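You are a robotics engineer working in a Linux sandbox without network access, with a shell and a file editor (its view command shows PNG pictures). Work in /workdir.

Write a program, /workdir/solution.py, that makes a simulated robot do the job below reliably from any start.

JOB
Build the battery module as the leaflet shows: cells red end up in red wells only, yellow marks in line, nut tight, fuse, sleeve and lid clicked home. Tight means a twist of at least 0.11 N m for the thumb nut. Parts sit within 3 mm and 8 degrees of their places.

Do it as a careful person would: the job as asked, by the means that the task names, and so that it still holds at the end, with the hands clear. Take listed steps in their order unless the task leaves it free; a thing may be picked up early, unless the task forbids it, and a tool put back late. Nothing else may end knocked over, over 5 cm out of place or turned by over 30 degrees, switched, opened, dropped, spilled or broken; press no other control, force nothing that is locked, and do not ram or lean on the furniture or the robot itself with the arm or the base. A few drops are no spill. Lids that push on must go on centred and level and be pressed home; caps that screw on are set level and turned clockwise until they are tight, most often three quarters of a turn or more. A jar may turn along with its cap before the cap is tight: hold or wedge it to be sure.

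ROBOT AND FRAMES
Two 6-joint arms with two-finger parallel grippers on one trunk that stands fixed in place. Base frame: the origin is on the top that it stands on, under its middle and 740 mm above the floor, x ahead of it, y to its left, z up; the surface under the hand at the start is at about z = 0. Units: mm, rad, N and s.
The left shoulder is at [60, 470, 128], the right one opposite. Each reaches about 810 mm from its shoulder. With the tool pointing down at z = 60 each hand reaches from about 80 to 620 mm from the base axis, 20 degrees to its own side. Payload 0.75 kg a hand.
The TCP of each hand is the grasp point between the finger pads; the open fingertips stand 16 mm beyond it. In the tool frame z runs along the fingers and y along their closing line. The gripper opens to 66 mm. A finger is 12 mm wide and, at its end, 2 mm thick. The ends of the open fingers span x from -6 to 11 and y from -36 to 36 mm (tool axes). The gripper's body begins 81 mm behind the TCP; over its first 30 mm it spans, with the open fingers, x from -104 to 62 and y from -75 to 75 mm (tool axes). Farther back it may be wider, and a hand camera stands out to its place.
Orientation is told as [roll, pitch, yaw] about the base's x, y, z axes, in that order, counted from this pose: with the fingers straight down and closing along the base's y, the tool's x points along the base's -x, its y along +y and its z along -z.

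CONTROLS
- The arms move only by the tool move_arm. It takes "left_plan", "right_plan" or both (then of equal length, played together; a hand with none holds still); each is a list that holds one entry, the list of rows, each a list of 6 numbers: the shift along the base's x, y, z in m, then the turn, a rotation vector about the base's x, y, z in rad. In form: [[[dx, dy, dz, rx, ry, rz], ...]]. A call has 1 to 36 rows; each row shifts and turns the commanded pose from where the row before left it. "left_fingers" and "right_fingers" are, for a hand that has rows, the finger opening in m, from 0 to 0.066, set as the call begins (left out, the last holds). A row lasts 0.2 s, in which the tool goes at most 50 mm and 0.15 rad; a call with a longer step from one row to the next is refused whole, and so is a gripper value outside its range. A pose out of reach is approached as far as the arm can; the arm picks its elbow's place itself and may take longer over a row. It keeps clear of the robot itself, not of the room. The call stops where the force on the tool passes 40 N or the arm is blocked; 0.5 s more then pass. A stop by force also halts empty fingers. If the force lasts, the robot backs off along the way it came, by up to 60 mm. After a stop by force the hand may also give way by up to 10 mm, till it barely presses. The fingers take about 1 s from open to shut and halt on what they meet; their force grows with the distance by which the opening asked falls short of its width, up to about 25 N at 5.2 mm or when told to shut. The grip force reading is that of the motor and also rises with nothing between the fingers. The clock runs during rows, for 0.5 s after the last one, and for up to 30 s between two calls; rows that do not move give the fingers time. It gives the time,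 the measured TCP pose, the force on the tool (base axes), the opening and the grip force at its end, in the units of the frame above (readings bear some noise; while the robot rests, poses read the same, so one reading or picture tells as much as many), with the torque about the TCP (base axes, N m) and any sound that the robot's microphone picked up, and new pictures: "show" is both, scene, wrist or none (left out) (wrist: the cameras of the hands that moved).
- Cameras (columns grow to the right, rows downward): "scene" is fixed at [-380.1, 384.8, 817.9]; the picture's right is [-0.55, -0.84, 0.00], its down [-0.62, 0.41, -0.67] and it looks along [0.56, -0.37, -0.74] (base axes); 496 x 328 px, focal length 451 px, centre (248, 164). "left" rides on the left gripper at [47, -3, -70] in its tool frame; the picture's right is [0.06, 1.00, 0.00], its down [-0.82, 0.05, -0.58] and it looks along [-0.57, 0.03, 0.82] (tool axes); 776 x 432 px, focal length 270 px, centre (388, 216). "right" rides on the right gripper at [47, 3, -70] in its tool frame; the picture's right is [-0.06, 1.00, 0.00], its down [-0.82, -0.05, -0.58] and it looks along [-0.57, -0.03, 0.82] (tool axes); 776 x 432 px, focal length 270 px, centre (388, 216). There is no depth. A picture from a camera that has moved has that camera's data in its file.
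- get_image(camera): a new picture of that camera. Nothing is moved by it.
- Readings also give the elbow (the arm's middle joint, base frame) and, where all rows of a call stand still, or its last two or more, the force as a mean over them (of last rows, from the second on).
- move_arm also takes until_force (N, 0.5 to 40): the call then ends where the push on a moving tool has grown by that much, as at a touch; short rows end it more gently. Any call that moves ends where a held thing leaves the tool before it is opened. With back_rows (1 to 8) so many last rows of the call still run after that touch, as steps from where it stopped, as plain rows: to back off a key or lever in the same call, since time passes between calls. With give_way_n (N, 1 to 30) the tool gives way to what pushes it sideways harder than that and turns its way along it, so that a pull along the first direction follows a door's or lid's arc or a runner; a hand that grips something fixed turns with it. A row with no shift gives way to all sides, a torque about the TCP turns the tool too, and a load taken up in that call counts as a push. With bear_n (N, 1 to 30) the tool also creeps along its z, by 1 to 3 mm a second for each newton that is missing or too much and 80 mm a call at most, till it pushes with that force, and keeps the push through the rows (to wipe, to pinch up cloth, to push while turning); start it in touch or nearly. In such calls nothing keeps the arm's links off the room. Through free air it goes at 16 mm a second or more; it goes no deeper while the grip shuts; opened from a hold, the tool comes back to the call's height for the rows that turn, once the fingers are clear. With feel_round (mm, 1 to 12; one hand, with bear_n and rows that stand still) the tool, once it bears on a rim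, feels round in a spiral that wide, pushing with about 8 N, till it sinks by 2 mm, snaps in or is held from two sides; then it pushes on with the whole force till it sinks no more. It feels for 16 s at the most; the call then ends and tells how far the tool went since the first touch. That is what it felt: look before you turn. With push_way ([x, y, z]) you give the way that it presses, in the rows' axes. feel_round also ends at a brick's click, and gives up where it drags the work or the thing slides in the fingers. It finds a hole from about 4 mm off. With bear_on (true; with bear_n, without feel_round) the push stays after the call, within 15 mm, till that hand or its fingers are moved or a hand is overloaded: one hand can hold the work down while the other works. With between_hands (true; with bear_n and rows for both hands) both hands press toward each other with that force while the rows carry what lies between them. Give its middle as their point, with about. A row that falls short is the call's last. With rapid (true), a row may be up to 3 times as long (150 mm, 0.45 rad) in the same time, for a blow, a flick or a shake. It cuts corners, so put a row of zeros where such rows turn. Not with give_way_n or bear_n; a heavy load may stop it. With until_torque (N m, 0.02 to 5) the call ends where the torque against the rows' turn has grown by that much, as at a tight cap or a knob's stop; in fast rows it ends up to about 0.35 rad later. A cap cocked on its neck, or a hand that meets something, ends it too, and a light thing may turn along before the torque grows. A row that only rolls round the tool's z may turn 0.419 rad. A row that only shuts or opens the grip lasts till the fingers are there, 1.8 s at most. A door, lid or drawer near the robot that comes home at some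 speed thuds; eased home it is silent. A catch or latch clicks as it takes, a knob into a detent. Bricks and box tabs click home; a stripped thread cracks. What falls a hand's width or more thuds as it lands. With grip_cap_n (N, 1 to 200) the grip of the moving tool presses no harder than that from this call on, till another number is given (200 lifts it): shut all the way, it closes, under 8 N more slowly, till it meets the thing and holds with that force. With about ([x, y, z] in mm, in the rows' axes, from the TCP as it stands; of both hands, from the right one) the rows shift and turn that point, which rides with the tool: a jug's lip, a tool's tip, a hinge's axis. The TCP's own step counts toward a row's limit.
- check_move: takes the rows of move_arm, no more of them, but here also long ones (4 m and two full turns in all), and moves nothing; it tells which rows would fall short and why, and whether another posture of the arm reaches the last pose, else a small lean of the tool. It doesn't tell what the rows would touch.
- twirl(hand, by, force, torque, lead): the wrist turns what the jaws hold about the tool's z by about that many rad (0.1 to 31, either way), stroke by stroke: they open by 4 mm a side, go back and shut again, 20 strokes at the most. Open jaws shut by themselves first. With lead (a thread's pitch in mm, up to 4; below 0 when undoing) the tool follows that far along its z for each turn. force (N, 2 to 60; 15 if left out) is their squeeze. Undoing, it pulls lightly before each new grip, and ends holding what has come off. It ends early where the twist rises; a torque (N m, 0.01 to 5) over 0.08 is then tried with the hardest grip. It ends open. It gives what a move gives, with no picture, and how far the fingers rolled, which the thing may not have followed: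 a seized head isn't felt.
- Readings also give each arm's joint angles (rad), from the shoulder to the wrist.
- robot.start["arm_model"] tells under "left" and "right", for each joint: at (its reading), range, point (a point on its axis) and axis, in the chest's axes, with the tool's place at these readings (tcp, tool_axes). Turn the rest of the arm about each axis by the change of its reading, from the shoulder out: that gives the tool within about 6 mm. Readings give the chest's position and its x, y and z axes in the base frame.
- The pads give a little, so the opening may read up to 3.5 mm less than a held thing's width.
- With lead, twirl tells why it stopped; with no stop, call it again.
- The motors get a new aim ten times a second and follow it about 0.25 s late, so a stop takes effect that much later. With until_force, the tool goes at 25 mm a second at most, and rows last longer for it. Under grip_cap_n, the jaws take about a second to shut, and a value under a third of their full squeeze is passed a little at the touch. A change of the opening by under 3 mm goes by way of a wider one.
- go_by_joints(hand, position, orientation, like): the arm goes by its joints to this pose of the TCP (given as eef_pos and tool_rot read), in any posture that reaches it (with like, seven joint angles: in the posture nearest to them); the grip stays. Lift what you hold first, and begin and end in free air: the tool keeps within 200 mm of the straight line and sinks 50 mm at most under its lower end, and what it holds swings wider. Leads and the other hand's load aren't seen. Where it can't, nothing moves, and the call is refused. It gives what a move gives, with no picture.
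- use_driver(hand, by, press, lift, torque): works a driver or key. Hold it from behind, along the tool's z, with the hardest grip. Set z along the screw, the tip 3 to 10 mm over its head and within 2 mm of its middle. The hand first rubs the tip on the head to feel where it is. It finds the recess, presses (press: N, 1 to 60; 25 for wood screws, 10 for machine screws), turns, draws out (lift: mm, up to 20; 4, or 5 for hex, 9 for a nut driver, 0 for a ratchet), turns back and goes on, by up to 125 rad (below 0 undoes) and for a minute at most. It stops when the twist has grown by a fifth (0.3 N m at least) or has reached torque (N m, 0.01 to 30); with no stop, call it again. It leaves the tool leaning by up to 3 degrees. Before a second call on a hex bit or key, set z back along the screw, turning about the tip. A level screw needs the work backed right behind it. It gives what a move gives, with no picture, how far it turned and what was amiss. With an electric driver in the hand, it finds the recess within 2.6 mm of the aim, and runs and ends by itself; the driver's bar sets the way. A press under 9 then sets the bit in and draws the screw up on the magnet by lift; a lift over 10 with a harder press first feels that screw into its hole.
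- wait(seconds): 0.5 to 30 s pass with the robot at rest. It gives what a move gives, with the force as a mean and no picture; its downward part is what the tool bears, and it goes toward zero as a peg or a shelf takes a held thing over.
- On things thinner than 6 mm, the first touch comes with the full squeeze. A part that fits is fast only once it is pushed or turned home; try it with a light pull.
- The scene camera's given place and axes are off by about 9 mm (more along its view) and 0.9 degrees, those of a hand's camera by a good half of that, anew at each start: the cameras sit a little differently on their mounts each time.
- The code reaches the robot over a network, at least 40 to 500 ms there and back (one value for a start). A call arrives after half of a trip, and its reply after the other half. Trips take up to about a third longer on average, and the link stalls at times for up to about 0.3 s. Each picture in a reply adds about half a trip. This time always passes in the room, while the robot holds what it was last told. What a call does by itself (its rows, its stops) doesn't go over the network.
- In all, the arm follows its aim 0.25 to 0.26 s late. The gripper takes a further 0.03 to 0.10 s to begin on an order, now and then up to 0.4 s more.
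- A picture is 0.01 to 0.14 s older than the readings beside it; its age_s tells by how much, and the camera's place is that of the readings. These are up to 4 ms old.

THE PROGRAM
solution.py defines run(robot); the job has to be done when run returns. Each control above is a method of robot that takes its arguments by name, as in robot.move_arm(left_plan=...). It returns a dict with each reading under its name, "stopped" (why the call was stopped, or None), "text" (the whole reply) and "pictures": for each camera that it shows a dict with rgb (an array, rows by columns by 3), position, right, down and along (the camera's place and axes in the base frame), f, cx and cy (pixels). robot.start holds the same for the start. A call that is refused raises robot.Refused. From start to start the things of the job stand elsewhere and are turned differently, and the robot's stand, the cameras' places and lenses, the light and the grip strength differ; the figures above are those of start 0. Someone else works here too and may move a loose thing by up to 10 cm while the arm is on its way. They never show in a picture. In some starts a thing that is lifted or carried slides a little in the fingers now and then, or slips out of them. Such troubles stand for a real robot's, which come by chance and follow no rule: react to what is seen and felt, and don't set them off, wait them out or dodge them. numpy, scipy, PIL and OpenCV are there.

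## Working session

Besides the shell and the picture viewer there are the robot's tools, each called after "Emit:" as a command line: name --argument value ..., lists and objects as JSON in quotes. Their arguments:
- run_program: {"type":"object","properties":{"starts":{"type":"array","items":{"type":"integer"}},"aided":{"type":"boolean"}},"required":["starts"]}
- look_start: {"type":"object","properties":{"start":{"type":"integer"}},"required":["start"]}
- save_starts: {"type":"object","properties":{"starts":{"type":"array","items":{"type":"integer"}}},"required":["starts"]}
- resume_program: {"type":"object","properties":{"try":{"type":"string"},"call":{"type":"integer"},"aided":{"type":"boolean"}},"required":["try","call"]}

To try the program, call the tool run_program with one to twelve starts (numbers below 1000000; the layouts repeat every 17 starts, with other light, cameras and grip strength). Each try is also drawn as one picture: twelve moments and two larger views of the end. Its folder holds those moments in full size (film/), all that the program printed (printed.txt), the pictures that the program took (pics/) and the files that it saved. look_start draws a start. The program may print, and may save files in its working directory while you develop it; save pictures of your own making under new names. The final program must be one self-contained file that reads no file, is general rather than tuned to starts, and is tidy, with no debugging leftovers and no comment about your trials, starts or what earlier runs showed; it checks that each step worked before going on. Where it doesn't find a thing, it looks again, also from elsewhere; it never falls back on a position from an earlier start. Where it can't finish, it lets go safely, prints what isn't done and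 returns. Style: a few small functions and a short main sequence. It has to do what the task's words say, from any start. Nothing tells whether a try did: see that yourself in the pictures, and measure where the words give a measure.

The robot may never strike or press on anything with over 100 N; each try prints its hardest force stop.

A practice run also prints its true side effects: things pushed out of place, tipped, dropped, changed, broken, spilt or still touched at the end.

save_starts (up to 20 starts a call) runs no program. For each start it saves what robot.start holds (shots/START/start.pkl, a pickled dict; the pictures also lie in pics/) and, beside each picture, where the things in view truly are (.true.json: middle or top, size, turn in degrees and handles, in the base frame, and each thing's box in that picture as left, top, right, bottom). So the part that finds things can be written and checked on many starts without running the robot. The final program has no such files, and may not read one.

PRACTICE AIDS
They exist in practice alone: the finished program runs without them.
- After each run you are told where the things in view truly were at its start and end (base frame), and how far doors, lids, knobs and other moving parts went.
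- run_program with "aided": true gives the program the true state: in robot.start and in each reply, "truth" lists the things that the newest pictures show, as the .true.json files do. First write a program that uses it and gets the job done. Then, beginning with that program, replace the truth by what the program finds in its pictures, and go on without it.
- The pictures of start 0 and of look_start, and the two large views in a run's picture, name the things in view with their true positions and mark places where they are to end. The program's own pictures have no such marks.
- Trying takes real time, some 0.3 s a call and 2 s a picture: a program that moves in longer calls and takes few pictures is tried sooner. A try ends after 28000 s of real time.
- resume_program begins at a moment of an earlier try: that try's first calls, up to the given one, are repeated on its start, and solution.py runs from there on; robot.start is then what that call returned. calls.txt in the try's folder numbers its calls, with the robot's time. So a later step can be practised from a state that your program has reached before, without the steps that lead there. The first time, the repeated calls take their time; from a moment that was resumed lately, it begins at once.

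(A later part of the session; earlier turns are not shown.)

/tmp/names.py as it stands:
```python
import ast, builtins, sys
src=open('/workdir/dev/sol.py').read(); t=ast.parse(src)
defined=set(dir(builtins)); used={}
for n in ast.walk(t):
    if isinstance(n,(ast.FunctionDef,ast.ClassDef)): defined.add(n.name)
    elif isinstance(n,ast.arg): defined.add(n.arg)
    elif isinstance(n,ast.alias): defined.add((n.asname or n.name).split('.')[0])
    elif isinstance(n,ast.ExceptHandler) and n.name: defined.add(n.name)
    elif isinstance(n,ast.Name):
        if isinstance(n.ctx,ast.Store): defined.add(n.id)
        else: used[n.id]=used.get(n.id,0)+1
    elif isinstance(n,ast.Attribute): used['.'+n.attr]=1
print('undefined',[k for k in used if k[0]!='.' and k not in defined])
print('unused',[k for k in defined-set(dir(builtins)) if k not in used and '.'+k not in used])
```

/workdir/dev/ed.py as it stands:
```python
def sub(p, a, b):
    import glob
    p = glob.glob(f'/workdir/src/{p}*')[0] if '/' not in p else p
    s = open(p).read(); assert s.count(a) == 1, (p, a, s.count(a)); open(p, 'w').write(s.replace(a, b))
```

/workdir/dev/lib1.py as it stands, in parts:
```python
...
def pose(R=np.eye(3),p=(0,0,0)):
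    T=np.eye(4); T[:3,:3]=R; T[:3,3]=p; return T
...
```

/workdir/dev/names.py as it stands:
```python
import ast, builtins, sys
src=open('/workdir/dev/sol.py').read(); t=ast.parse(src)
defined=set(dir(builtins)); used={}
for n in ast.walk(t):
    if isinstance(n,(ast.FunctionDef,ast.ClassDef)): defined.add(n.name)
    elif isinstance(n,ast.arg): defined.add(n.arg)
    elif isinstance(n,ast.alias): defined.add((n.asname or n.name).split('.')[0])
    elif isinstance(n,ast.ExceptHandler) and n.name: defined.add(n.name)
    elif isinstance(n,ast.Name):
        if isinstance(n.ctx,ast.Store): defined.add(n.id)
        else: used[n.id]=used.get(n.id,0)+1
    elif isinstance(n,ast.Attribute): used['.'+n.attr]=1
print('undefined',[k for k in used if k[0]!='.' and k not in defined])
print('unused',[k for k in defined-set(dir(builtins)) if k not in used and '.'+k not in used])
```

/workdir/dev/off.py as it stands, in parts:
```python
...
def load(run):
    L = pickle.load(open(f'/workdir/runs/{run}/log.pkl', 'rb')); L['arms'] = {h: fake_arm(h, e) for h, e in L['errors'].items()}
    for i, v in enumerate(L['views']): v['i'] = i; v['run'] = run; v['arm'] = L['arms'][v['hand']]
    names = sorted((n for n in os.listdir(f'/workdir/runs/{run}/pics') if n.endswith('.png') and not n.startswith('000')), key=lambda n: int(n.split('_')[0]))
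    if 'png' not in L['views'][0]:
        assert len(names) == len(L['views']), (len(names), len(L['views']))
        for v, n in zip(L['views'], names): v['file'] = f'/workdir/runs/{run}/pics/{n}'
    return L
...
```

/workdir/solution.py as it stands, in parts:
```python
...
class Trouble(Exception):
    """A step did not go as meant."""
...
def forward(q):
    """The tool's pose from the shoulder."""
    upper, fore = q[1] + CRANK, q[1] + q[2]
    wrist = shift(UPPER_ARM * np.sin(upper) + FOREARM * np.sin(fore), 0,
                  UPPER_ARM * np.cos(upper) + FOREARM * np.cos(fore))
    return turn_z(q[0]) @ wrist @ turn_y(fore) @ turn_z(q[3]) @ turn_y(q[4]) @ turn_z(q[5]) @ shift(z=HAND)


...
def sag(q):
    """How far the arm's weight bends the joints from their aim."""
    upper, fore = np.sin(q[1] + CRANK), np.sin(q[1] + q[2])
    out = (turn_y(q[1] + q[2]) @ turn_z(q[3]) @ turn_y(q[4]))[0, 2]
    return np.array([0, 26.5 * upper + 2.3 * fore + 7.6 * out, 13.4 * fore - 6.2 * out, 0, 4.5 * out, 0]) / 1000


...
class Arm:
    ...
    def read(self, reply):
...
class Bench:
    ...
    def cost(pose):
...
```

```bash
cd /workdir && ls && wc -l src/* && cat dev/build.sh && cat src/40_arm*
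```

```text
dev
exp
pics
runs
shots
solution.py
src
start0
tmp
  123 src/10_geometry.py
  122 src/20_solids.py
   46 src/25_shapes.py
  195 src/30_vision.py
  174 src/40_arm.py
   61 src/45_ways.py
  110 src/50_parts.py
   55 src/55_bench.py
  173 src/60_finding.py
  124 src/70_plan.py
  207 src/80_handling.py
  103 src/85_survey.py
  234 src/90_building.py
 1727 total
#!/bin/bash
# build.sh [extra files...] : solution.py = src/* + extras ; dev/sol.py = src/* only
cd /workdir; cat src/*.py > dev/sol.py; cat src/*.py "$@" > solution.py; python -c "import ast;ast.parse(open('solution.py').read())" && wc -l solution.py

# ---------------------------------------------------------------- the arms

def camera_pose(picture):
    pose = shift(*picture['position'])
    pose[:3, :3] = Rotation.from_matrix(np.c_[picture['right'], picture['down'], picture['along']]).as_matrix()
    return pose


class Arm:
    """One arm. It keeps the commanded pose (aim), the joints' slack, the errors of its readings,
    the part in its fingers (load) and that part's pose in the tool's frame (held)."""

    # camera mount, joint zeros and stand, in mm and mrad
    ERROR_SPREAD = np.array([5, 5, 10, 12, 12, 12, 40, 40, 40, 40, 40, 40, 30, 30, 3, 15, 15])

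    def __init__(self, robot, hand, sounds):
        self.robot, self.hand, self.side = robot, hand, 1 if hand == 'left' else -1
        self.shoulder, self.home = shift(60, 470 * self.side, 128), shift(300, 450 * self.side, 250) @ pointing(0, 0.3)
        self.sightings, self.sounds, self.slack = [], sounds, np.zeros(6)
        self.load = self.held = None
        self.read(robot.start)
        self.given_mount = inv(self.shoulder @ forward(self.q)) @ camera_pose(robot.start['pictures'][hand])
        self.assume(np.zeros(17))
        self.aim = shift(*forward(self.q - sag(self.q))[:3, 3]) @ pointing(0)

    def assume(self, errors):
        self.errors, self.zeros = errors, errors[6:12] / 1000
        self.mount = nudge(self.given_mount, errors[:6] * MILLI)
        self.stand = nudge(self.shoulder, np.r_[errors[12:], 0] * MILLI)

    def tool_at(self, q):
        return self.stand @ forward(q + self.zeros)

    def joints_for(self, pose):
        return inverse(inv(self.stand) @ pose) - self.zeros

    def joints_near(self, pose):
        """The joint angles that bring the tool as near to the pose as their ranges allow."""
        return np.clip(inverse(inv(self.stand) @ pose, JOINT_LOW[2] + self.zeros[2] - CRANK - 0.05) - self.zeros,
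                       JOINT_LOW - 0.05, JOINT_HIGH + 0.05)

    @property
    def tool(self):
        return self.tool_at(self.q)

    @property
    def levers(self):
        """How the tool shifts along x, y and z as each joint turns."""
        return np.array([(self.tool_at(self.q + each / 1000) - self.tool)[:3, 3] for each in np.eye(6)]).T * 1000

    def note(self, view, fit, of_fingers=False):
        """Keeps a sighting of the foot, or of the own fingers, for the calibration."""
        doubt = 0.25 * inv(fit.information) + np.diag((MILLI * [0.3, 0.3, 0.3, 2, 2, 2]) ** 2)
        self.sightings.append((None if of_fingers else view.q, inv(view.camera) @ fit.pose,
                               np.linalg.cholesky(inv(doubt)).T))

    def calibrate(self, foot):
        def misses(errors):
            self.assume(errors)
            return np.concatenate([errors / self.ERROR_SPREAD] + [
                weight @ between(np.eye(4) if q is None else inv(self.tool_at(q)) @ foot, self.mount @ seen)
                for q, seen, weight in self.sightings])

        self.assume(least_squares(misses, self.errors, loss='soft_l1', f_scale=2, ftol=1e-4,
                                  x_scale=self.ERROR_SPREAD).x)

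    def listen(self, reply):
        self.sounds.extend(re.findall('snap|click|pop', str(reply.get('heard'))))
        return reply

    @property
    def clicks(self):
        return len(self.sounds) - self.sounds.count('pop')

    def read(self, reply):
        self.reply, self.opening = self.listen(reply), reply[f'{self.hand}_gripper_width']
        pose = shift(*reply[f'{self.hand}_eef_pos'])
        pose[:3, :3] = Rotation.from_euler('xyz', reply[f'{self.hand}_tool_rot']).as_matrix()
        self.q = inverse(inv(self.shoulder) @ pose @ pointing(0))
        force, torque = np.array(reply[f'{self.hand}_wrist_force']), np.array(reply[f'{self.hand}_ft_torque'])
        self.twist = pose[:3, 2] @ torque
        # reckoned from the shoulder's torque alone, the upward force is spared the other joints' friction
        lever, axis = (pose - self.shoulder)[:3, 3], turn_z(self.q[0])[:3, 1]
        self.upthrust = (np.cross(lever, force) + 1000 * torque) @ axis / (np.cross(lever, UP) @ axis)

    def play(self, rows, options):
        """A call that is stopped or falls short leaves the command where the tool is."""
        self.read(self.robot.move_arm(**{f'{self.hand}_plan': [rows]}, **options))
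        short = [key for key in self.reply if 'out of reach' in key]
        if self.reply['stopped'] or short:
            self.aim, self.slack = forward(self.q - sag(self.q)), np.zeros(6)
            raise Trouble(self.reply['stopped'] or short[0])

    def send(self, aims, opening=None, **options):
        """Leads the commanded pose through the aims, in rows that are short enough."""
        rows, aim_before, q_before = [], inverse(self.aim), self.q
        for aim in aims:
            step = aim[:3, 3] - self.aim[:3, 3]
            turn = Rotation.from_matrix(aim[:3, :3] @ self.aim[:3, :3].T).as_rotvec()
            count = int(max(norm(step) / 48, norm(turn) / 0.145)) + 1
            step = np.round(step / count, 1)
            rows += [[*(step / 1000).tolist(), *(turn / count).tolist()]] * count
            self.aim = shift(*(self.aim[:3, 3] + count * step - aim[:3, 3])) @ aim
        if opening is not None:
            options[f'{self.hand}_fingers'] = float(np.clip(opening, 0, 66)) / 1000
        for first in range(0, len(rows), 36):
            self.play(rows[first:first + 36], options)
        asked, went = inverse(self.aim) - aim_before, self.q - q_before
        self.slack = np.where((np.abs(went) > 1e-3) & (asked * went > 0), np.sign(went) * FRICTION_BAND,
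                              np.clip(self.slack + asked - went, -FRICTION_BAND, FRICTION_BAND))

    def follow(self, path, **options):
        """Goes through the joint angles of the path, aiming off by the sag and the friction."""
        aims, slack = [], self.slack
        for before, q in zip([self.q, *path], path):
            slack = np.clip(slack + 3 * (q - before), -FRICTION_BAND, FRICTION_BAND)
            aims.append(forward(q - sag(q) + 0.8 * slack))
        self.send(aims + aims[-1:], **options)

    def line(self, start, end, pace=30):
        """Joint angles along a straight way of the tool."""
        step = between(start, end)
        count = int(max(norm(step[:3]), 300 * norm(step[3:])) / pace) + 1
        return [self.joints_near(nudge(start, step * (k + 1) / count)) for k in range(count)]

    def swing(self, start, end):
        """Joint angles along an even turn of all joints."""
        probes = [self.tool_at(q) for q in np.linspace(start, end, 6)]
        steps = [between(*pair) for pair in zip(probes, probes[1:])]
        count = int(5 * max(max(norm(step[:3]) / 36, norm(step[3:]) / 0.12) for step in steps)) + 1
        return list(np.linspace(start, end, count + 1)[1:])

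    def push(self, step, pace=4, **options):
        """Shifts the commanded pose, and leaves the tool to follow as far as it can."""
        step = (forward(self.joints_for(shift(*step) @ self.tool)) - forward(self.q))[:3, 3]
        count = int(norm(step) / pace) + 1
        aims = [shift(*(step * (k + 1) / count)) @ self.aim for k in range(count)]
        self.send(aims + aims[-1:], **options)

    def steer(self, wanted, **options):
        """Shifts the tool a little, aiming so much farther as the joints' slack will swallow."""
        tool, levers, step = self.tool, self.levers, np.array(wanted, float)
        rates = np.array([self.joints_for(shift(*axis) @ tool) - self.q for axis in np.eye(3)]).T
        for _ in range(60):
            wound = self.slack + rates @ step
            step += 0.6 * (wanted - levers @ (wound - np.clip(wound, -FRICTION_BAND, FRICTION_BAND)))
        self.push(step, **options)

    def roll(self, angle, **options):
        """Turns the last joint alone, to the angle or till it is stopped; gives the torque against a clockwise turn."""
        *others, start = inverse(self.aim)
        angles = np.linspace(start, angle, int(abs(angle - start) / 0.14) + 2)[1:]
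        with contextlib.suppress(Trouble):
            self.send([forward([*others, each]) for each in (*angles, angle, angle)], **options)
        return self.twist

    def wiggle(self, angle):
        """Turns the load to and fro about its own upright."""
        frame = shift(*(self.aim - forward(self.q))[:3, 3]) @ forward(self.q) @ self.held
        self.send([frame @ turn_z(angle * np.sin(phase)) @ inv(frame) @ self.aim for phase in around(24)[::-1]])

    def anchor(self):
        """Reckons the commanded pose afresh from where the tool hangs in free air."""
        self.aim = forward(self.q - sag(self.q) + 0.8 * self.slack)

    def grip(self, opening, **options):
        self.send([self.aim] * 2, opening, **options)

    def look(self):
        picture = self.listen(self.robot.get_image(camera=self.hand))['pictures'][self.hand]
        self.q = inverse(inv(self.shoulder) @ camera_pose(picture) @ inv(self.given_mount))
        return View(self, picture)
```

```bash
cd /workdir && cat src/90_building*
```

```text
# ---------------------------------------------------------------- building

# offsets to try at a mouth: along x and y, and a turn
SEARCH = [(0, 0, 0)] * 2 + [(radius * np.cos(2.4 * k), radius * np.sin(2.4 * k), 0.025 * radius * np.sin(1.7 * k))
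                            for k, radius in enumerate(np.linspace(0.5, 1.5, 8))]
PRESS, NEARLY_HOME, STROKE, TIGHT = 24, 3.8, 2.3, 0.17


def watch(bench, arm):
    """Brings the arm's camera to where it sees the whole module from the side, with the sleeve's label."""
    cost, toward = effort(bench, bench.room(), arm, 66), heading((bench.jig - arm.shoulder)[:, 3])
    poses = [shift(*bench.jig[:2, 3]) @ turn_z(toward + aside * arm.side) @ shift(-distance, 0, 190) @ pointing(0, lean)
             for aside in (0.2, 0.4, 0, 0.6, -0.3) for distance in (215, 190) for lean in (0.95, 0.8)]
    travel(bench, arm, min(poses, key=lambda pose: cost(pose) + 5 * -pose[2, 2] + 3 * (pose[0, 2] < 0.1)), opening=66)


def take_aim(bench, arm, step, spread=IN_MODULE):
    """Looks at the held part and its place; gives the tool's point at which the part's lower end is there."""
    host, view = bench.host(step), (bench.other(arm) if step.kind is SLEEVE else arm).look()
    if not sight_load(bench, arm, view):
        raise Trouble(f'the {step.kind.name} is not seen in the fingers')
    if sight_module(bench, view, host, spread) < 0.27 and step is SLEEVE_OVER_STACK:
        raise Trouble(f'the {host.kind.name} is not seen at its place')
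    lower_end = 2 * step.kind.middle * UP * (step.place[2, 2] < 0)
    return arm.tool[:3, 3] + carry(host.pose @ step.place, lower_end) - carry(arm.load.pose, lower_end)


def above(bench, arm, step, height, turn=0.0):
    """The tool's pose that has the held part so high above the mouth of its place."""
    return shift(z=step.entry + height) @ bench.host(step).pose @ step.place @ turn_z(turn) @ inv(arm.held)


def line_up(bench, arm, step, offset, turn):
    """Brings the held part square above the mouth of its place; gives the tool's point at the seat."""
    height = max((arm.tool - above(bench, arm, step, 0))[2, 3] - 4, 17)
    for _ in range(3):
        goal, lowest = above(bench, arm, step, height, turn), above(bench, arm, step, 12, turn)
        shortfall = ((arm.tool_at(arm.joints_near(lowest)) - lowest) @ arm.held)[:3, 3]
        if arm.tool[:, 2] @ goal[:, 2] < np.cos(0.35) or norm(shortfall) > 5:
            raise Trouble(f'the {step.kind.name} sits awkwardly in the fingers')
        arm.follow(arm.line(arm.tool, goal, 5))
        seat = take_aim(bench, arm, step)
        if norm(between(arm.tool, above(bench, arm, step, height, turn))[3:]) < 0.035:
            break
    glide(arm, seat + offset + (step.entry + 6) * UP, 2.5 + height / 10)
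    return take_aim(bench, arm, step, IN_MODULE / 4) + offset


def press_home(arm, seat):
    """Presses the held part till it clicks. A fuse or lid that sticks just short of that is rocked to all sides."""
    clicks, eased = arm.clicks, arm.aim
    for x, y, _ in SEARCH[1:]:
        glide(arm, seat + (2 * x, 2 * y, -7), 4, 0.5, PRESS)
        if arm.clicks > clicks or arm.tool[2, 3] > seat[2] + NEARLY_HOME or arm.load.kind is SLEEVE:
            break
        arm.send([eased] * 3)


def lower(arm, step, seat, stop):
    """Lowers the held part to stop mm above its seat, or presses it home; tells whether it got there."""
    def level():
        return arm.tool[2, 3] - seat[2]

    clicks = arm.clicks
    glide(arm, seat + (step.entry - 4) * UP, 2.5, force=TOUCH + 4 * step.clicks)
    if level() < step.entry - 1.5 and arm.clicks == clicks:
        if step.kind is BOARD:
            glide(arm, seat + 3 * UP)
            if level() > 5:
                arm.wiggle(0.09)
        if step.clicks:
            press_home(arm, seat)
        else:
            glide(arm, seat + stop * UP, *((7, 0.5) if step.kind is SLEEVE else (5, 0)), TOUCH + 4)
    deep_enough = level() < min(max(stop, 0) + NEARLY_HOME, step.entry - 1.5)
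    return arm.clicks > clicks or deep_enough and not (step.clicks and step.kind is SLEEVE)


def insert(bench, arm, step, stop=-4.0):
    """Brings the held part into its place; where it catches, it is raised and tried a little to the side."""
    for x, y, turn in SEARCH:
        offset = np.array([x, y, 0]) * (2 if step.kind.middle > 30 else 1)
        if lower(arm, step, line_up(bench, arm, step, offset, turn), stop):
            return
        arm.push((8 + arm.upthrust / 2) * UP)
    raise Trouble(f'the {step.kind.name} does not go home')


def is_tight(arm, friction):
    """Bears down on the nut, turns on in small steps and tells whether the twist rises well above what is asked."""
    glide(arm, arm.tool[:3, 3] - 3 * UP, 2, 0, TOUCH - 2)
    twists = []
    while len(twists) < 10 and arm.q[5] < 2.75:
        twists.append(arm.roll(inverse(arm.aim)[5] + 0.05) - friction)
        if sum(twists[-3:]) > 3 * TIGHT:
            return True
    return False


def wind_back(arm, point):
    """Takes a new hold on the nut with the tool at the point; gives the friction of the wrist as it turns back."""
    arm.grip(36)
    arm.steer(14 * UP, pace=7)
    friction = -arm.roll(-STROKE)
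    if arm.tool[2, 2] > -np.cos(0.025):
        arm.anchor()
        arm.follow(arm.line(arm.tool, shift(*point + 14 * UP) @ pointing(heading(-arm.tool[:, 0])), 5))
    glide(arm, point, 5)
    arm.grip(0)
    return friction


def tighten(arm, point):
    """Screws the held nut down in strokes, lets go of it and tells whether it is tight."""
    frictions, tight = [], False
    ease(arm, 7)
    for _ in range(14):
        arm.roll(STROKE, until_torque=0.1)
        if arm.opening < 15:
            break
        tight = bool(frictions) and arm.q[5] < STROKE - 0.1 and is_tight(arm, np.mean(frictions))
        if tight:
            arm.roll(arm.q[5] - 0.14)
            break
        frictions.append(wind_back(arm, point))
    let_go(arm)
    return tight


def bring_in(bench, arm, step):
    lift(bench, arm)
    travel(bench, arm, above(bench, arm, step, approach(step) - step.entry))
    if step.kind is SLEEVE:
        watch(bench, bench.other(arm))
        take_aim(bench, arm, SLEEVE_OVER_STACK)
        insert(bench, arm, SLEEVE_OVER_STACK, 36)
    take_aim(bench, arm, step)
    hand = carry(above(bench, arm, step, -step.entry), hand_points(arm.opening + 7))
    drop = bench.room(arm.load).overlap(hand, HAND_MARGINS) if step.kind is CELL else 0
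    insert(bench, arm, step, drop if drop > 0 else -4)


def build_in(bench, plan):
    """Brings the held part to its place, fastens it and makes sure that it stays there."""
    arm, part, host = plan.arm, plan.part, bench.host(plan.step)
    step, clicks, catches = plan.step._replace(place=inv(host.pose) @ plan.goal), arm.clicks, bench.catches
    if step.host is not BOARD or not part.covers(plan.goal[:3, 3]):
        bring_in(bench, arm, step)
    elif step.clicks:
        press_home(arm, arm.tool[:3, 3])
    if part.kind is NUT:
        done = tighten(arm, carry(host.pose @ step.place, (TIP + 7) * UP))
        part.pose = host.pose @ step.place @ shift(z=-THREAD)
    else:
        let_go(arm)
        part.pose = host.pose @ step.place
        caught = arm.clicks > clicks if part.kind is LID else bench.catches > catches
        done = caught if step.clicks else shows(bench, arm.look(), step, part) > 0
    bench.loose.remove(part)
    if not done:
        raise Trouble(f'the {part.kind.name} does not stay at its place')
    bench.built.append(part)


def carry_out(bench, plan):
    with bench.attempting(plan.part.pose @ plan.grip.pose, plan.goal @ plan.grip.pose):
        take_hold(bench, plan)
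        if plan.step:
            build_in(bench, plan)
        else:
            lift(bench, plan.arm)
            put_down(bench, plan.arm, plan.goal)


def do_step(bench, step):
    count, last = len(bench.built), None
    for attempt in range(12):
        try:
            free_hands(bench)
            if bench.doubted or bench.missing(step.kind) > 0:
                look_again(bench, step, attempt)
            if len(bench.built) == count:
                carry_out(bench, choose(bench, step))
        except Trouble as trouble:
            last = trouble
        if len(bench.built) > count:
            return
    raise last or Trouble(f'the {step.kind.name} cannot be brought to its place')


def press_again(bench, holds, force):
    """Takes the easiest of the holds on the closed module and presses it down till it clicks."""
    lid, room = bench.built[-1].pose, Room(own_body())
    arm, grip = min(itertools.product(bench.arms, holds),
                    key=lambda choice: effort(bench, room, choice[0], 0)(lid @ choice[1].pose))
    pose, clicks = lid @ grip.pose, arm.clicks
    bench.failed.append(pose)
    park(bench, bench.other(arm))
    travel(bench, arm, shift(z=35) @ pose, opening=grip.opening)
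    glide(arm, pose[:3, 3] + 2 * UP, 5)
    glide(arm, pose[:3, 3] - 3 * UP, 1.5)
    arm.grip(0)
    if arm.clicks == clicks:
        glide(arm, arm.tool[:3, 3] - 7 * UP, 2.5, 0.5, force)
    let_go(arm)


def secure(bench):
    """The lid's click may jolt the sleeve off its catch; it is pressed home again, and then the lid if need be."""
    catches = sum(step.clicks for step in STEPS)
    for holds, force in [(RIM_GRIPS, 0.75 * PRESS), (LID.grips, PRESS)] * 6:
        if bench.catches < catches:
            with contextlib.suppress(Trouble):
                press_again(bench, holds, force)
    if bench.catches < catches:
        raise Trouble('a catch has let go')


def run(robot):
    bench = Bench(robot)
    try:
        survey(bench, find_bearings(bench))
        for step in STEPS:
            do_step(bench, step)
        secure(bench)
    except Trouble as trouble:
        left = [step.kind.name for step in STEPS[max(len(bench.built) - 2, 0):]] or [SLEEVE.name]
        print(f'Not built in: {", ".join(left)} ({trouble}).')
    for arm in bench.arms:
        with contextlib.suppress(Trouble):
            free_hands(bench)
            park(bench, arm)
```

```bash
cd /workdir && cat src/80_handling* && grep -n "Refused" src/*
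```

```text
# ---------------------------------------------------------------- handling

# how far off a pose may be, in mm and mrad
ON_TABLE = np.array([6, 6, 3, 20, 20, 150])
PROPPED_UP = np.array([6, 6, 6, 150, 150, 150])
IN_VIEW = np.array([1.5, 1.5, 1, 6, 6, 8])
IN_MODULE = np.array([1.5, 1.5, 0.15, 2, 2, 30])
IN_HAND = np.array([2, 2, 2, 60, 60, 100])
SLIDING = np.array([6, 0, 11, 0, 200, 0])
SWINGING = np.array([6, 0, 11, 0, 1100, 0])
ANY_TURN = np.array([0, 0, 0, 0, 0, 1600])
TOUCH, SHOWN = 7.5, 0.35


def stop_if_met(bench, met):
    """A hand that has met something stops, and things are no longer taken to be where they were seen."""
    if met:
        bench.doubted = True
        raise Trouble('the hand has met something')


def travel(bench, arm, goal, **options):
    """Brings the tool to the goal, clear of all things."""
    nearest, leeway_near = arm.tool_at(arm.joints_near(goal)), [7, 7, 7, 0.05, 0.05, 0.05]
    if norm(between(goal, nearest) / leeway_near) > 7:
        raise Trouble('a pose is out of reach')
    body = hand_points(max(arm.opening, options.get('opening', 0)))
    if arm.load:
        body = np.vstack([body, carry(arm.held, edges_of(arm.load.kind.shape, 1e3 * UP)[0][::4])])
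    arm.follow(bench.room(arm.load).route(arm, goal, body), **options)
    stop_if_met(bench, arm.upthrust > 2 * TOUCH)
    if norm(between(arm.tool, nearest) / leeway_near) > 1:
        arm.anchor()
        arm.follow(arm.line(arm.tool, goal))


def park(bench, arm):
    if arm.tool[1, 3] * arm.side < 400 or arm.tool[2, 3] < 220:
        travel(bench, arm, arm.home)


def glide(arm, point, pace=3.0, steering=0.75, force=TOUCH):
    """Goes down to the point, keeping above it, till the tool is there, is borne or a part clicks."""
    clicks = arm.clicks
    for _ in range(80):
        miss = point - arm.tool[:3, 3]
        if miss[2] > -0.7 or arm.upthrust > force or arm.clicks > clicks:
            break
        step = np.r_[steering * np.clip(miss[:2], -4, 4), max(miss[2], -pace)]
        arm.steer(step) if steering else arm.push(step)


def sight(bench, view, part, spread, moves=None, screens=()):
    """Corrects the part's pose by a picture, and tells which share of its edges the picture shows."""
    if moves is None:
        turning = not part.spins and part.kind is not SLEEVE
        moves = scatter(shift(*part.middle), 2 * spread * [1, 1, 0, 0, 0, turning], 600)
    others = bench.near(part) + list(screens)
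    fit = seek_shape(view, part.kind.shape, part.pose, leeway(part.kind, part.pose, spread), moves, others)
    if fit.share > SHOWN:
        part.pose = fit.pose
    return fit.share


def sight_module(bench, view, host, spread=IN_MODULE):
    """Finds the jig, and then the host on it, and gives the host's share; what is built on them moves along."""
    for part in (bench.built[0], host):
        before = part.pose
        if part.kind is JIG:
            part.pose = bench.jig
        share = sight(bench, view, part, IN_VIEW if part.kind is JIG else spread)
        for rider in bench.built[bench.built.index(part) + 1:]:
            rider.pose = part.pose @ inv(before) @ rider.pose
    return share


def shows(bench, view, step, part):
    """How plainly the view shows the part at its place, and no higher; below zero where it speaks against that."""
    sight_module(bench, view, bench.host(step))
    part.pose = bench.host(step).pose @ step.place
    others, raised = bench.near(part), placed(part.solids, shift(z=10))
    return min(view.favours(part.solids, others), 0.15 - view.favours(raised, others + part.solids))


def sight_load(bench, arm, view):
    """Finds how the part sits in the fingers, in which it may have slid, and tells whether it is seen.

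    Only the other arm can see the sleeve.
    """
    part, screens = arm.load, placed(fingers(arm.opening), arm.tool)
    if arm.opening < 1.2:
        raise Trouble(f'the {part.kind.name} has slipped out')
    part.pose, size = arm.tool @ arm.held, min(part.kind.middle / 15, 1)
    if part.kind is SLEEVE and view.arm is arm:
        return False
    for reach in (SLIDING, SWINGING):
        slides = shift(z=-6 * size) @ scatter(arm.tool @ shift(z=10), reach * np.repeat([size, 1], 3), 3000)
        share = sight(bench, view, part, IN_HAND, slides, screens)
        if share > SHOWN:
            break
    if part.kind is SLEEVE:
        turn_to_label([view], part)
        sight(bench, view, part, IN_HAND / [2, 2, 2, 4, 4, 1], np.eye(4)[None], screens)
    arm.held = inv(arm.tool) @ part.pose
    return share > SHOWN - 0.07


def other_way_round(bench, view, part, share):
    """The part's pose with its ends exchanged, if the view shows it better so."""
    if part.kind is FUSE and is_overturned([view], part, bench.near(part)):
        return part.pose @ overturned(24)
    if part.kind is CELL or part.kind is PLATE:
        twin = Part(part.kind, part.pose @ (overturned(70) if part.kind is CELL else turn_z(np.pi)))
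        if sight(bench, view, twin, ON_TABLE / 3, screens=part.holder) > max(share, 0.5):
            return twin.pose
    return None


def recognise(bench, arm, part):
    """Makes sure by a close look that the part is there and the right way round; else forgets it."""
    view, spread = arm.look(), PROPPED_UP if part.kind is BOARD or 0.1 < abs(part.pose[2, 2]) < 0.99 else ON_TABLE
    share = sight(bench, view, part, spread, screens=part.holder)
    if part.kind is LID:
        share = sight(bench, view, part, spread, scatter(part.pose, ANY_TURN, 90))
    bench.loose.remove(part)
    turned = other_way_round(bench, view, part, share)
    if turned is not None:
        bench.loose.append(Part(part.kind, turned))
        raise Trouble(f'the {part.kind.name} is the other way round')
    if share < min(part.kind.proof, 0.5):
        bench.loose += [] if part.kind is SLEEVE else find_parts(bench, [view], part.kind, False)
        raise Trouble(f'the {part.kind.name} is not where it was')
    bench.loose.append(part)


def take_hold(bench, plan):
    arm, grip, part = plan.arm, plan.grip, plan.part
    park(bench, bench.other(arm))
    travel(bench, arm, shift(z=45) @ part.pose @ grip.pose, opening=max(grip.opening, 50))
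    recognise(bench, arm, part)
    if crowding(bench.room(part), part.pose @ grip.pose, grip.opening - 4, 12) == np.inf:
        raise Trouble(f'the {part.kind.name} is too close to something')
    arm.follow(arm.line(arm.tool, shift(z=22) @ part.pose @ grip.pose, 10), opening=grip.opening)
    sight(bench, arm.look(), part, ON_TABLE / 2, screens=part.holder)
    overlap = bench.room(part).overlap(carry(part.pose @ grip.pose, hand_points(grip.opening)), HAND_MARGINS)
    point = (part.pose @ grip.pose)[:3, 3] + np.clip(overlap, 0, part.kind.middle / 7) * UP
    glide(arm, point, 8)
    stop_if_met(bench, arm.tool[2, 3] > point[2] + 8)
    arm.grip(0)
    if abs(arm.opening + 1.2 - grip.width) > (1.6 if part.kind is SLEEVE and arm.opening < 2 else 4):
        arm.grip(grip.opening)
        raise Trouble(f'the {part.kind.name} is not in the fingers')
    unsquared = [1, 0, 1, 0, 1, part.kind is PLATE]
    arm.load, arm.held = part, inv(nudge(grip.pose, between(part.pose @ grip.pose, arm.tool) * unsquared))


def lift(bench, arm):
    arm.steer(25 * UP)
    sight_load(bench, arm, arm.look())


def ease(arm, force):
    """Lessens the tool's push on what bears it to that force."""
    for _ in range(20):
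        if arm.upthrust > force:
            arm.push(max(2, arm.upthrust / 3.5) * UP)


def let_go(arm):
    """Takes the push off the held part, opens the fingers and draws them up."""
    ease(arm, 5)
    if arm.load:
        arm.load.pose, arm.load = arm.tool @ arm.held, None
    arm.grip(arm.opening + 7.5)
    arm.steer(25 * UP, pace=8)
    arm.push(25 * UP, 15, opening=66)


def put_down(bench, arm, rest):
    travel(bench, arm, shift(z=35) @ rest @ inv(arm.held))
    sight_load(bench, arm, arm.look())
    arm.follow(arm.line(arm.tool, shift(z=12) @ rest @ inv(arm.held), 6))
    glide(arm, (rest @ inv(arm.held))[:3, 3] - 8 * UP, 2.5, 0.5)
    let_go(arm)


def free_hands(bench):
    """Puts down what the hands still hold after a trouble, and forgets what they have lost."""
    for arm in bench.arms:
        if arm.load:
            arm.grip(0)
        if arm.load and arm.opening < 1.2:
            bench.loose.remove(arm.load)
            arm.load = None
        if arm.load:
            with contextlib.suppress(Trouble):
                lift(bench, arm)
            room = bench.room(arm.load)
            cost = effort(bench, room, arm, arm.opening + 7.5)
            poses = [rest @ turn for lying in (False, True) for rest in rests(bench, room, arm.load, lying)
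                     for turn in arm.load.kind.turns if not lying or len(arm.load.kind.postures) > 1]
            rest = min(poses, key=lambda pose: cost(pose @ inv(arm.held)) + 5 * (abs(pose[2, 2]) < 0.5))
            with bench.attempting(rest @ inv(arm.held)):
                park(bench, bench.other(arm))
                put_down(bench, arm, rest)
```

```bash
cd /workdir && cat src/10_geometry* | head -50; cat src/55_bench* src/85_survey*
```

```text
"""Builds the battery module with two soft arms that are guided by their hand cameras.

Poses are 4 x 4 matrices in the base frame, in mm. A part's own frame stands on its
lowest point, turned as the part is to sit in the module.
"""
import collections
import contextlib
import copy
import functools
import itertools
import re

import cv2
import numpy as np
from numpy.linalg import inv, norm
from scipy.optimize import least_squares
from scipy.spatial.distance import cdist
from scipy.spatial.transform import Rotation
from scipy.stats import qmc

UP = np.array([0.0, 0.0, 1.0])


class Trouble(Exception):
    """A step did not go as meant."""


# ---------------------------------------------------------------- poses

def shift(x=0.0, y=0.0, z=0.0):
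    return np.array([[1, 0, 0, x], [0, 1, 0, y], [0, 0, 1, z], [0, 0, 0, 1.0]])


def turn_x(angle):
    c, s = np.cos(angle), np.sin(angle)
    return np.array([[1, 0, 0, 0], [0, c, -s, 0], [0, s, c, 0], [0, 0, 0, 1]])


def turn_y(angle):
    c, s = np.cos(angle), np.sin(angle)
    return np.array([[c, 0, s, 0], [0, 1, 0, 0], [-s, 0, c, 0], [0, 0, 0, 1]])


def turn_z(angle):
    c, s = np.cos(angle), np.sin(angle)
    return np.array([[c, -s, 0, 0], [s, c, 0, 0], [0, 0, 1, 0], [0, 0, 0, 1]])


def pointing(yaw, lean=0.0):
    """A tool whose camera faces the way of yaw and whose fingers lean that way from straight down."""

# ---------------------------------------------------------------- what is known of the bench

def own_body():
    """A height map of the robot's post and the bases of its arms."""
    heights = np.zeros(MAP_SIZE, np.float32)
    stamp(heights, [Rod('black', 0, 110, 48), Rod('black', 0, 250, 34), Rod('black', 0, 600, 34, (-40, 0))])
    for y in (-470, 470):
        stamp(heights, [Rod('black', 0, *size, (60, y)) for size in ((12, 100), (120, 89), (150, 62))])
    return heights


class Bench:
    """The arms, the loose and the built parts, maps of the table, the sounds of catches, and failed tool poses."""

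    def __init__(self, robot):
        self.loose, self.built, self.failed, self.sounds = [], [], [], []
        self.arms = [Arm(robot, hand, self.sounds) for hand in ('left', 'right')]
        self.fixed, self.table, self.bare, self.jig = own_body(), None, None, None
        self.doubted = False

    @property
    def catches(self):
        """How many catches hold, by what has been heard."""
        return len(self.sounds) - 2 * self.sounds.count('pop')

    def other(self, arm):
        return self.arms[arm is self.arms[0]]

    def room(self, without=None):
        """What the hand has to keep clear of while it handles a part; the table is no higher than that part is seen."""
        heights = self.fixed.copy()
        for part in self.loose + self.built:
            if part is not without:
                stamp(heights, part.solids)
        if without:
            heights[heights == 0] = min(edges_of(without.solids, 1e5 * UP)[0][:, 2].min(), 0)
        return Room(heights)

    @contextlib.contextmanager
    def attempting(self, *poses):
        """If what is done with these tool poses fails, they are shunned from then on."""
        self.failed += poses
        yield
        del self.failed[-len(poses):]

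    def near(self, part):
        return solids_near([other for other in self.loose + self.built if other is not part], part.middle)

    def host(self, step):
        return next(part for part in self.built if part.kind is step.host)

    def missing(self, kind):
        """How many parts of the kind are neither built in nor found."""
        return sum(step.kind is kind for step in STEPS) - sum(part.kind is kind for part in self.built + self.loose)


# ---------------------------------------------------------------- looking round

def glance(arm, pose):
    """A picture from as near to the pose as the arm gets, on a way high above all things."""
    with contextlib.suppress(Trouble):
        arm.follow(arm.swing(arm.q, arm.joints_near(pose)), opening=66)
    return arm.look()


def sweep(arm, aside=0.0):
    """Pictures of the arm's half of the table; toward the table's end the hand keeps near its own base."""
    stations = np.array([(1.3, -1), (1.3, 1), (0.85, 1), (0.8, -1), (0.3, -1), (0.45, 1), (0.05, 1), (-0.25, -1)])
    return [glance(arm, arm.shoulder @ turn_z(-inward * arm.side) @ shift(np.clip(275 + 150 * inward, 220, 350), 0, 125)
                   @ pointing(1.15 * turn * arm.side, -0.1)) for inward, turn in stations - (aside, 0)]


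def vantages(bench, arm, point, height):
    """Poses of many kinds, high above all things, from which the camera sees the point beside the fingers."""
    room, outward = Room(bench.fixed), heading(point - arm.shoulder[:3, 3])
    for yaw, lean in ((0, 0.75), (0.8, 0.55), (1.5, 0.3), (0, 0), (-1.5, 0.3), (-0.8, 0.55), (0, 0.35)):
        camera = pointing(outward + yaw, lean) @ arm.mount
        way = camera[:3, :3] @ [0, -0.3, 1]
        eye = point + way * (height + camera[2, 3] - point[2]) / way[2]
        pose = shift(*(eye - camera[:3, 3])) @ pointing(outward + yaw, lean)
        pose = arm.tool_at(arm.joints_near(pose))
        if pose[2, 3] > height - 25 and room.overlap(carry(pose, HAND_BODY), 3) < 0:
            yield pose


def learn_from(view, foot):
    """Calibrates the view's arm by the foot, if the view shows it."""
    view.locate()
    for guess in [foot] + [shift(*(point - foot[:3, 3])[:2]) @ foot for _, point in blobs([view], 'red', [45], 35, 1)]:
        fit = seek_shape(view, LANDMARK, guess, UNCALIBRATED, scatter(guess, FOOT_SCATTER))
        if fit.share > 0.55 and fit.count > 100:
            view.arm.note(view, fit)
            view.arm.calibrate(foot)
            return


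def learn_fingers(view):
    view.locate()
    view.fingers, own = [], view.fingers
    fit = fit_shape([view], fingers(view.opening), view.tool, np.array([3, 3, 5, 10, 10, 30]), (), (24, 12, 6, 3, 2))
    view.fingers = own
    if fit.share > 0.6:
        view.arm.note(view, fit, of_fingers=True)
    return fit.share > 0.6


def find_bearings(bench):
    """Finds the foot and calibrates both arms by it; gives the pictures that it took for that."""
    for aside in (0, 0.2, -0.2):
        sweeps = [sweep(arm, aside) for arm in bench.arms[::-1]][::-1]
        foot = find_foot(sweeps[0][:4] + sweeps[1][:4])
        if foot is not None:
            break
    else:
        raise Trouble('the foot is not to be seen')
    for arm, views in zip(bench.arms, sweeps):
        views += [glance(arm, pose) for pose in vantages(bench, arm, carry(foot, 30 * UP), 205)]
        glance(arm, arm.home)
        for view in views[::-1]:
            learn_from(view, foot)
        any(learn_fingers(view) for view in views[7::-1])
        arm.calibrate(foot)
    left, right = (arm.stand[:3, 3] for arm in bench.arms)
    foot = inv(shift(*(left + right)[:2] / 2) @ turn_z(heading(left - right) - np.pi / 2) @ shift(-60)) @ foot
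    for arm, views in zip(bench.arms, sweeps):
        arm.calibrate(foot)
        for view in views:
            view.locate()
    bench.jig, bench.built = foot, [Part(JIG, foot), Part(FOOT, foot)]
    return sweeps[0] + sweeps[1]


def survey(bench, views, lost=None):
    """Maps the table and finds all loose parts; the lost kind is sought in every posture."""
    bench.fixed, bench.table, bench.bare = chart(views)
    bench.loose, bench.doubted = [], False
    for kind in (SLEEVE, CELL, PLATE, BOARD, LID, NUT, PILLAR, FUSE):
        bench.loose += find_parts(bench, views, kind, kind is lost)
    for part in bench.loose:
        if part.kind is SLEEVE:
            turn_to_label(views, part)
        if part.kind is FUSE and is_overturned(views, part, bench.near(part)):
            part.pose = part.pose @ overturned(24)


def look_again(bench, step, attempt):
    """Looks for the step's lost part from new places; it may also have fallen into its own place."""
    for arm in bench.arms:
        park(bench, arm)
    views = [view for arm in bench.arms for view in sweep(arm, 0.2 * np.sin(2 * attempt))]
    arm, part = bench.arms[int(bench.jig[1, 3] < 0)], Part(step.kind, bench.host(step).pose @ step.place)
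    closer = [glance(arm, pose) for pose in vantages(bench, arm, part.middle, 240)]
    if np.median([shows(bench, view, step, part) for view in closer or views]) > 0.15:
        bench.built.append(part)
    survey(bench, views + closer, step.kind if attempt > 1 else None)
    if part in bench.built and step.kind in (NUT, FUSE, SLEEVE, LID):
        bench.loose.append(bench.built.pop())
```

```bash
cd /workdir && cat src/70_plan* src/45_ways*; grep -rn "Refused" dev/*.py exp/*.py 2>/dev/null | head -5
```

```text
# ---------------------------------------------------------------- choosing a hold

Plan = collections.namedtuple('Plan', 'cost part arm grip goal step')
NO_PLAN, DETOUR = Plan(np.inf, *[None] * 5), 3.5


def cheapest(plans):
    return min(plans, key=lambda plan: plan.cost, default=NO_PLAN)


def strain(arm, pose, rise):
    """A cost for the arm's posture at the pose and above it; endless where it cannot get there."""
    if pose[2, 2] > -0.2 or abs(pose[2, 1]) > 0.55:
        return np.inf
    low, high = arm.joints_for(pose), arm.joints_for(shift(z=rise) @ pose)
    spare = np.min([low - JOINT_LOW, high - JOINT_LOW, JOINT_HIGH - low, JOINT_HIGH - high], axis=0)
    if spare.min() < 0:
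        return np.inf
    return 6 * np.maximum(0.35 - spare, 0).sum() + 0.7 * abs(low[3]) + 0.15 * abs(low[5]) + 5 * (1 + pose[2, 2])


def crowding(room, pose, opening, leeway_up):
    """A cost for how near the hand comes to other things; endless where leeway_up higher it would still meet them."""
    points = carry(pose, hand_points(opening))
    overlap = max(room.overlap(points, HAND_MARGINS), 0)
    if overlap > leeway_up:
        return np.inf
    return overlap / 4 + np.clip(room.overlap(points + overlap * UP, HAND_MARGINS + 1), 0, 12) / 4


def awkwardness(room, kind, pose):
    """A cost for building a part in with the tool leaning, or with the camera looking across something."""
    if kind is NUT and pose[2, 2] > -0.99:
        return np.inf
    return 8 * (pose[2, 0] + 0.1) ** 2 + (room.overlap(carry(pose, [(24, -4, 0), (24, 4, 0)]), 0) > -10)


def approach(step):
    """From how high above its seat a part is brought in; a cell has to clear its neighbours, the sleeve the stack."""
    return 84 if step.kind is CELL else 142 if step.kind is SLEEVE else step.entry + 24


def effort(bench, room, arm, opening, step=None):
    """The function that gives the whole cost of having the tool at a pose, on the table or for a step."""
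    rise, leeway_up = (0.8 * approach(step), 20 if step.kind is CELL else 1.5) if step else (45, 5)
    failed, known = np.reshape(bench.failed, (-1, 4, 4)), {}

    def cost(pose):
        key = np.rint(pose * 500 + 0.123).astype(int).tobytes()
        if key not in known:
            known[key] = strain(arm, pose, rise) + (awkwardness(room, step.kind, pose) if step else 0)
            if known[key] < np.inf:
                letdowns = (norm((failed - pose) * [100, 100, 100, 1], axis=(1, 2)) < 60).sum()
                known[key] += crowding(room, pose, opening, leeway_up) + 0.7 * letdowns ** 2
        return known[key]

    return cost


def best_transfer(bench, room, part, goal, step=None, limit=np.inf):
    """The easiest way to bring a part to the goal in one hold, if one costs less than the limit."""
    best, holds = NO_PLAN, part.kind.grips
    for arm, (width, opening) in itertools.product(bench.arms, {grip[1:] for grip in holds}):
        taking, leaving = effort(bench, room, arm, opening), effort(bench, room, arm, width + 6, step)
        for grip in holds:
            cost = taking(part.pose @ grip.pose) if grip[1:] == (width, opening) else np.inf
            for turn in part.kind.turns if cost < limit else ():
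                total = cost + 1.5 * leaving(goal @ turn @ grip.pose)
                if total < limit:
                    best, limit = Plan(total, part, arm, grip, goal @ turn, step), total
    return best


def rests(bench, room, part, lying=False, away_from=None):
    """Poses in which the part can be put down on bare table, at spots that are handy for the arms."""
    free = cv2.erode(bench.bare & (room.heights[0] < 2), disc(24 + (part.kind.middle if lying else part.kind.radius)))
    handy = -norm(MAP_SPOTS - bench.jig[:2, 3], axis=2) - 0.5 * norm(MAP_SPOTS - part.middle[:2], axis=2)
    handy[(free == 0) | (away_from is not None and norm(MAP_SPOTS - away_from[:2], axis=2) < 170)] = -FAR
    stances = ([shift(z=part.kind.radius) @ rest @ shift(z=-part.kind.middle) for rest in LYING[0][::2]] if lying
               else ends(70) if part.kind is CELL else turns(12)[:max(12 // len(part.kind.turns), 1)])
    for _ in range(10):
        _, best, _, cell = cv2.minMaxLoc(handy)
        if best > -FAR:
            yield from (shift(*MAP_SPOTS[cell[::-1]]) @ stance for stance in stances)
        cv2.circle(handy, cell, 70 // MAP_STEP, -FAR, -1)


def best_relay(bench, part, goal, step, limit=np.inf, lying=False):
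    """The easiest way to put the part down where another hold can bring it to the goal."""
    best, room = NO_PLAN, bench.room(part)
    for rest in rests(bench, room, part, lying):
        onward = best_transfer(bench, room, Part(part.kind, rest), goal, step, limit - DETOUR).cost + DETOUR
        plan = best_transfer(bench, room, part, rest, None, 2 * (limit - onward)) if onward < limit else NO_PLAN
        if plan.arm:
            best = plan._replace(cost=onward + plan.cost / 2)
            limit = best.cost
    return best


def rearrangements(bench, part):
    """Ways to help a part that cannot be stood up as it is: to lay it down otherwise, or to move what is near it."""
    for stand in itertools.islice(rests(bench, bench.room(part), part), 2):
        yield best_relay(bench, part, stand, None, lying=True)
    for other in sorted(bench.loose, key=lambda other: norm((other.middle - part.middle)[:2]) - 2 * other.middle[2]):
        if other is not part and norm((other.middle - part.middle)[:2]) < 160:
            room = bench.room(other)
            yield cheapest(best_transfer(bench, room, other, rest)
                           for rest in rests(bench, room, other, away_from=part.middle))


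def choose(bench, step):
    """What to do next for a step: to build a part in, or first to put something down elsewhere."""
    goal, parts = bench.host(step).pose @ step.place, [part for part in bench.loose if part.kind is step.kind]
    best = cheapest(best_transfer(bench, bench.room(part), part, goal, step) for part in parts)
    for part in parts:
        if best.cost > DETOUR + 3:
            best = cheapest([best, best_relay(bench, part, goal, step, best.cost - 2)])
    for plan in itertools.chain([best], *(rearrangements(bench, part) for part in parts)):
        if plan.arm:
            return plan
    bench.loose = [part for part in bench.loose if part not in parts]
    raise Trouble(f'no {step.kind.name} can be taken')

# ---------------------------------------------------------------- keeping clear

MAP_CORNER, MAP_STEP, MAP_SIZE = np.array([-250, -800]), 2, np.array([520, 800])
MARGINS = np.array([1, 4, 9, 18])
HAND_BODY = np.array([(x, y, -76) for x in (-25, 0, 25) for y in np.linspace(-78, 78, 11)]
                     + [(x, y, -73) for x in (45, 64) for y in (-10, 10)]
                     + [(x, y, z) for x, z in ((-45, -88), (-65, -86), (-90, -86), (-112, -108)) for y in (-25, 0, 25)]
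                     + [(x, y, z) for x in (-35, 35) for y in (-35, 35) for z in (-150, -190, -230)])
FINGER_LEVELS = np.array([0, 5, 10, 16, 24, 34, 46, 60, 74])
HAND_MARGINS = np.r_[[2] * len(HAND_BODY), np.tile(FINGER_LEVELS > 30, 12)]
TIP, FLIGHT_LEVEL = 16.0, 145


def hand_points(opening):
    """Points on the outside of the hand, in the tool's frame."""
    up = FINGER_LEVELS
    return np.vstack([HAND_BODY] + [np.c_[across, finger * (opening / 2 + thick), TIP - up]
                                    for across in (-5 - 0.3 * up, 1 + 0 * up, 8 + 0.25 * up)
                                    for finger in (-1, 1) for thick in (0 * up, np.maximum(2, 0.5 + 0.48 * up))])


def map_cells(points):
    return tuple(np.clip(np.rint((points[:, :2] - MAP_CORNER) / MAP_STEP), 0, MAP_SIZE - 1).astype(int).T)


def disc(radius):
    return cv2.getStructuringElement(cv2.MORPH_ELLIPSE, (int(radius // MAP_STEP * 2 + 1),) * 2)


def stamp(heights, solids):
    """Raises the height map to the top of the solids."""
    corners = edges_of(solids, 1e5 * UP)[0]
    low, high = corners.min(0) // MAP_STEP * MAP_STEP, corners.max(0) + MAP_STEP
    spots = np.mgrid[low[0]:high[0]:MAP_STEP, low[1]:high[1]:MAP_STEP, 0:1].reshape(3, -1).T
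    np.maximum.at(heights, map_cells(spots), 1e5 * (1 - cast(solids, 1e5 * UP, spots - 1e5 * UP)[0]))


class Room:
    """The heights of all that stands on the table, grown by each of the margins."""

    def __init__(self, heights):
        self.heights = np.array([cv2.dilate(heights, disc(margin)) + 0.7 * margin for margin in MARGINS])

    def overlap(self, points, margins):
        """By how much the points would have to rise to be clear."""
        return (self.heights[(margins, *map_cells(points))] - points[:, 2]).max()

    def route(self, arm, goal, body):
        """Joint angles that lead up, across above all loose things, and down to the goal."""
        options = []
        for level in range(170, 430, 20):
            up, down = (arm.line(end, shift(z=max(0, level - end[2, 3])) @ end) for end in (arm.tool, goal))
            across = arm.swing(up[-1], down[-1])
            swept = np.vstack([carry(arm.tool_at(q), body) for q in np.linspace(up[-1], down[-1], 2 * len(across) + 1)])
            overlap = max(self.overlap(swept, 3), FLIGHT_LEVEL - swept[:, 2].min())
            options.append((overlap, [*up, *across, *down[-2::-1], arm.joints_near(goal)]))
            if overlap < 0:
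                break
        return min(options, key=lambda option: option[0])[1]

dev/debug.py:43:        if k in ('start', 'Refused'): return v
```

```bash
cd /workdir/dev && cat > /tmp/e.py <<'EOF'
from ed import sub
sub('40', '''        """A call that is stopped or falls short leaves the command where the tool is."""
        self.read(self.robot.move_arm(**{f'{self.hand}_plan': [rows]}, **options))
        short = [key for key in self.reply if 'out of reach' in key]
        if self.reply['stopped'] or short:
            self.aim, self.slack = forward(self.q - sag(self.q)), np.zeros(6)
            raise Trouble(self.reply['stopped'] or short[0])
''', '''        """A call that is refused, stopped or falls short leaves the command where the tool is."""
        try:
            self.read(self.robot.move_arm(**{f'{self.hand}_plan': [rows]}, **options))
            amiss = self.reply['stopped'] or next((key for key in self.reply if 'out of reach' in key), None)
        except self.robot.Refused:
            amiss = 'a move was refused'
        if amiss:
            self.aim, self.slack = forward(self.q - sag(self.q)), np.zeros(6)
            raise Trouble(amiss)
''')
sub('80', '''            rest = min(poses, key=lambda pose: cost(pose @ inv(arm.held)) + 5 * (abs(pose[2, 2]) < 0.5))
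''', '''            if not poses:
                raise Trouble(f'there is no room to put the {arm.load.kind.name} down')
            rest = min(poses, key=lambda pose: cost(pose @ inv(arm.held)) + 5 * (abs(pose[2, 2]) < 0.5))
''')
EOF
PYTHONPATH=. python3 /tmp/e.py && cd /workdir && dev/build.sh && python3 dev/names.py; awk 'length>120' solution.py | head; grep -n "print(\|open(\|truth\|debug" solution.py
```

```text
1732 solution.py
undefined []
unused ['_']
1728:        print(f'Not built in: {", ".join(left)} ({trouble}).')
```

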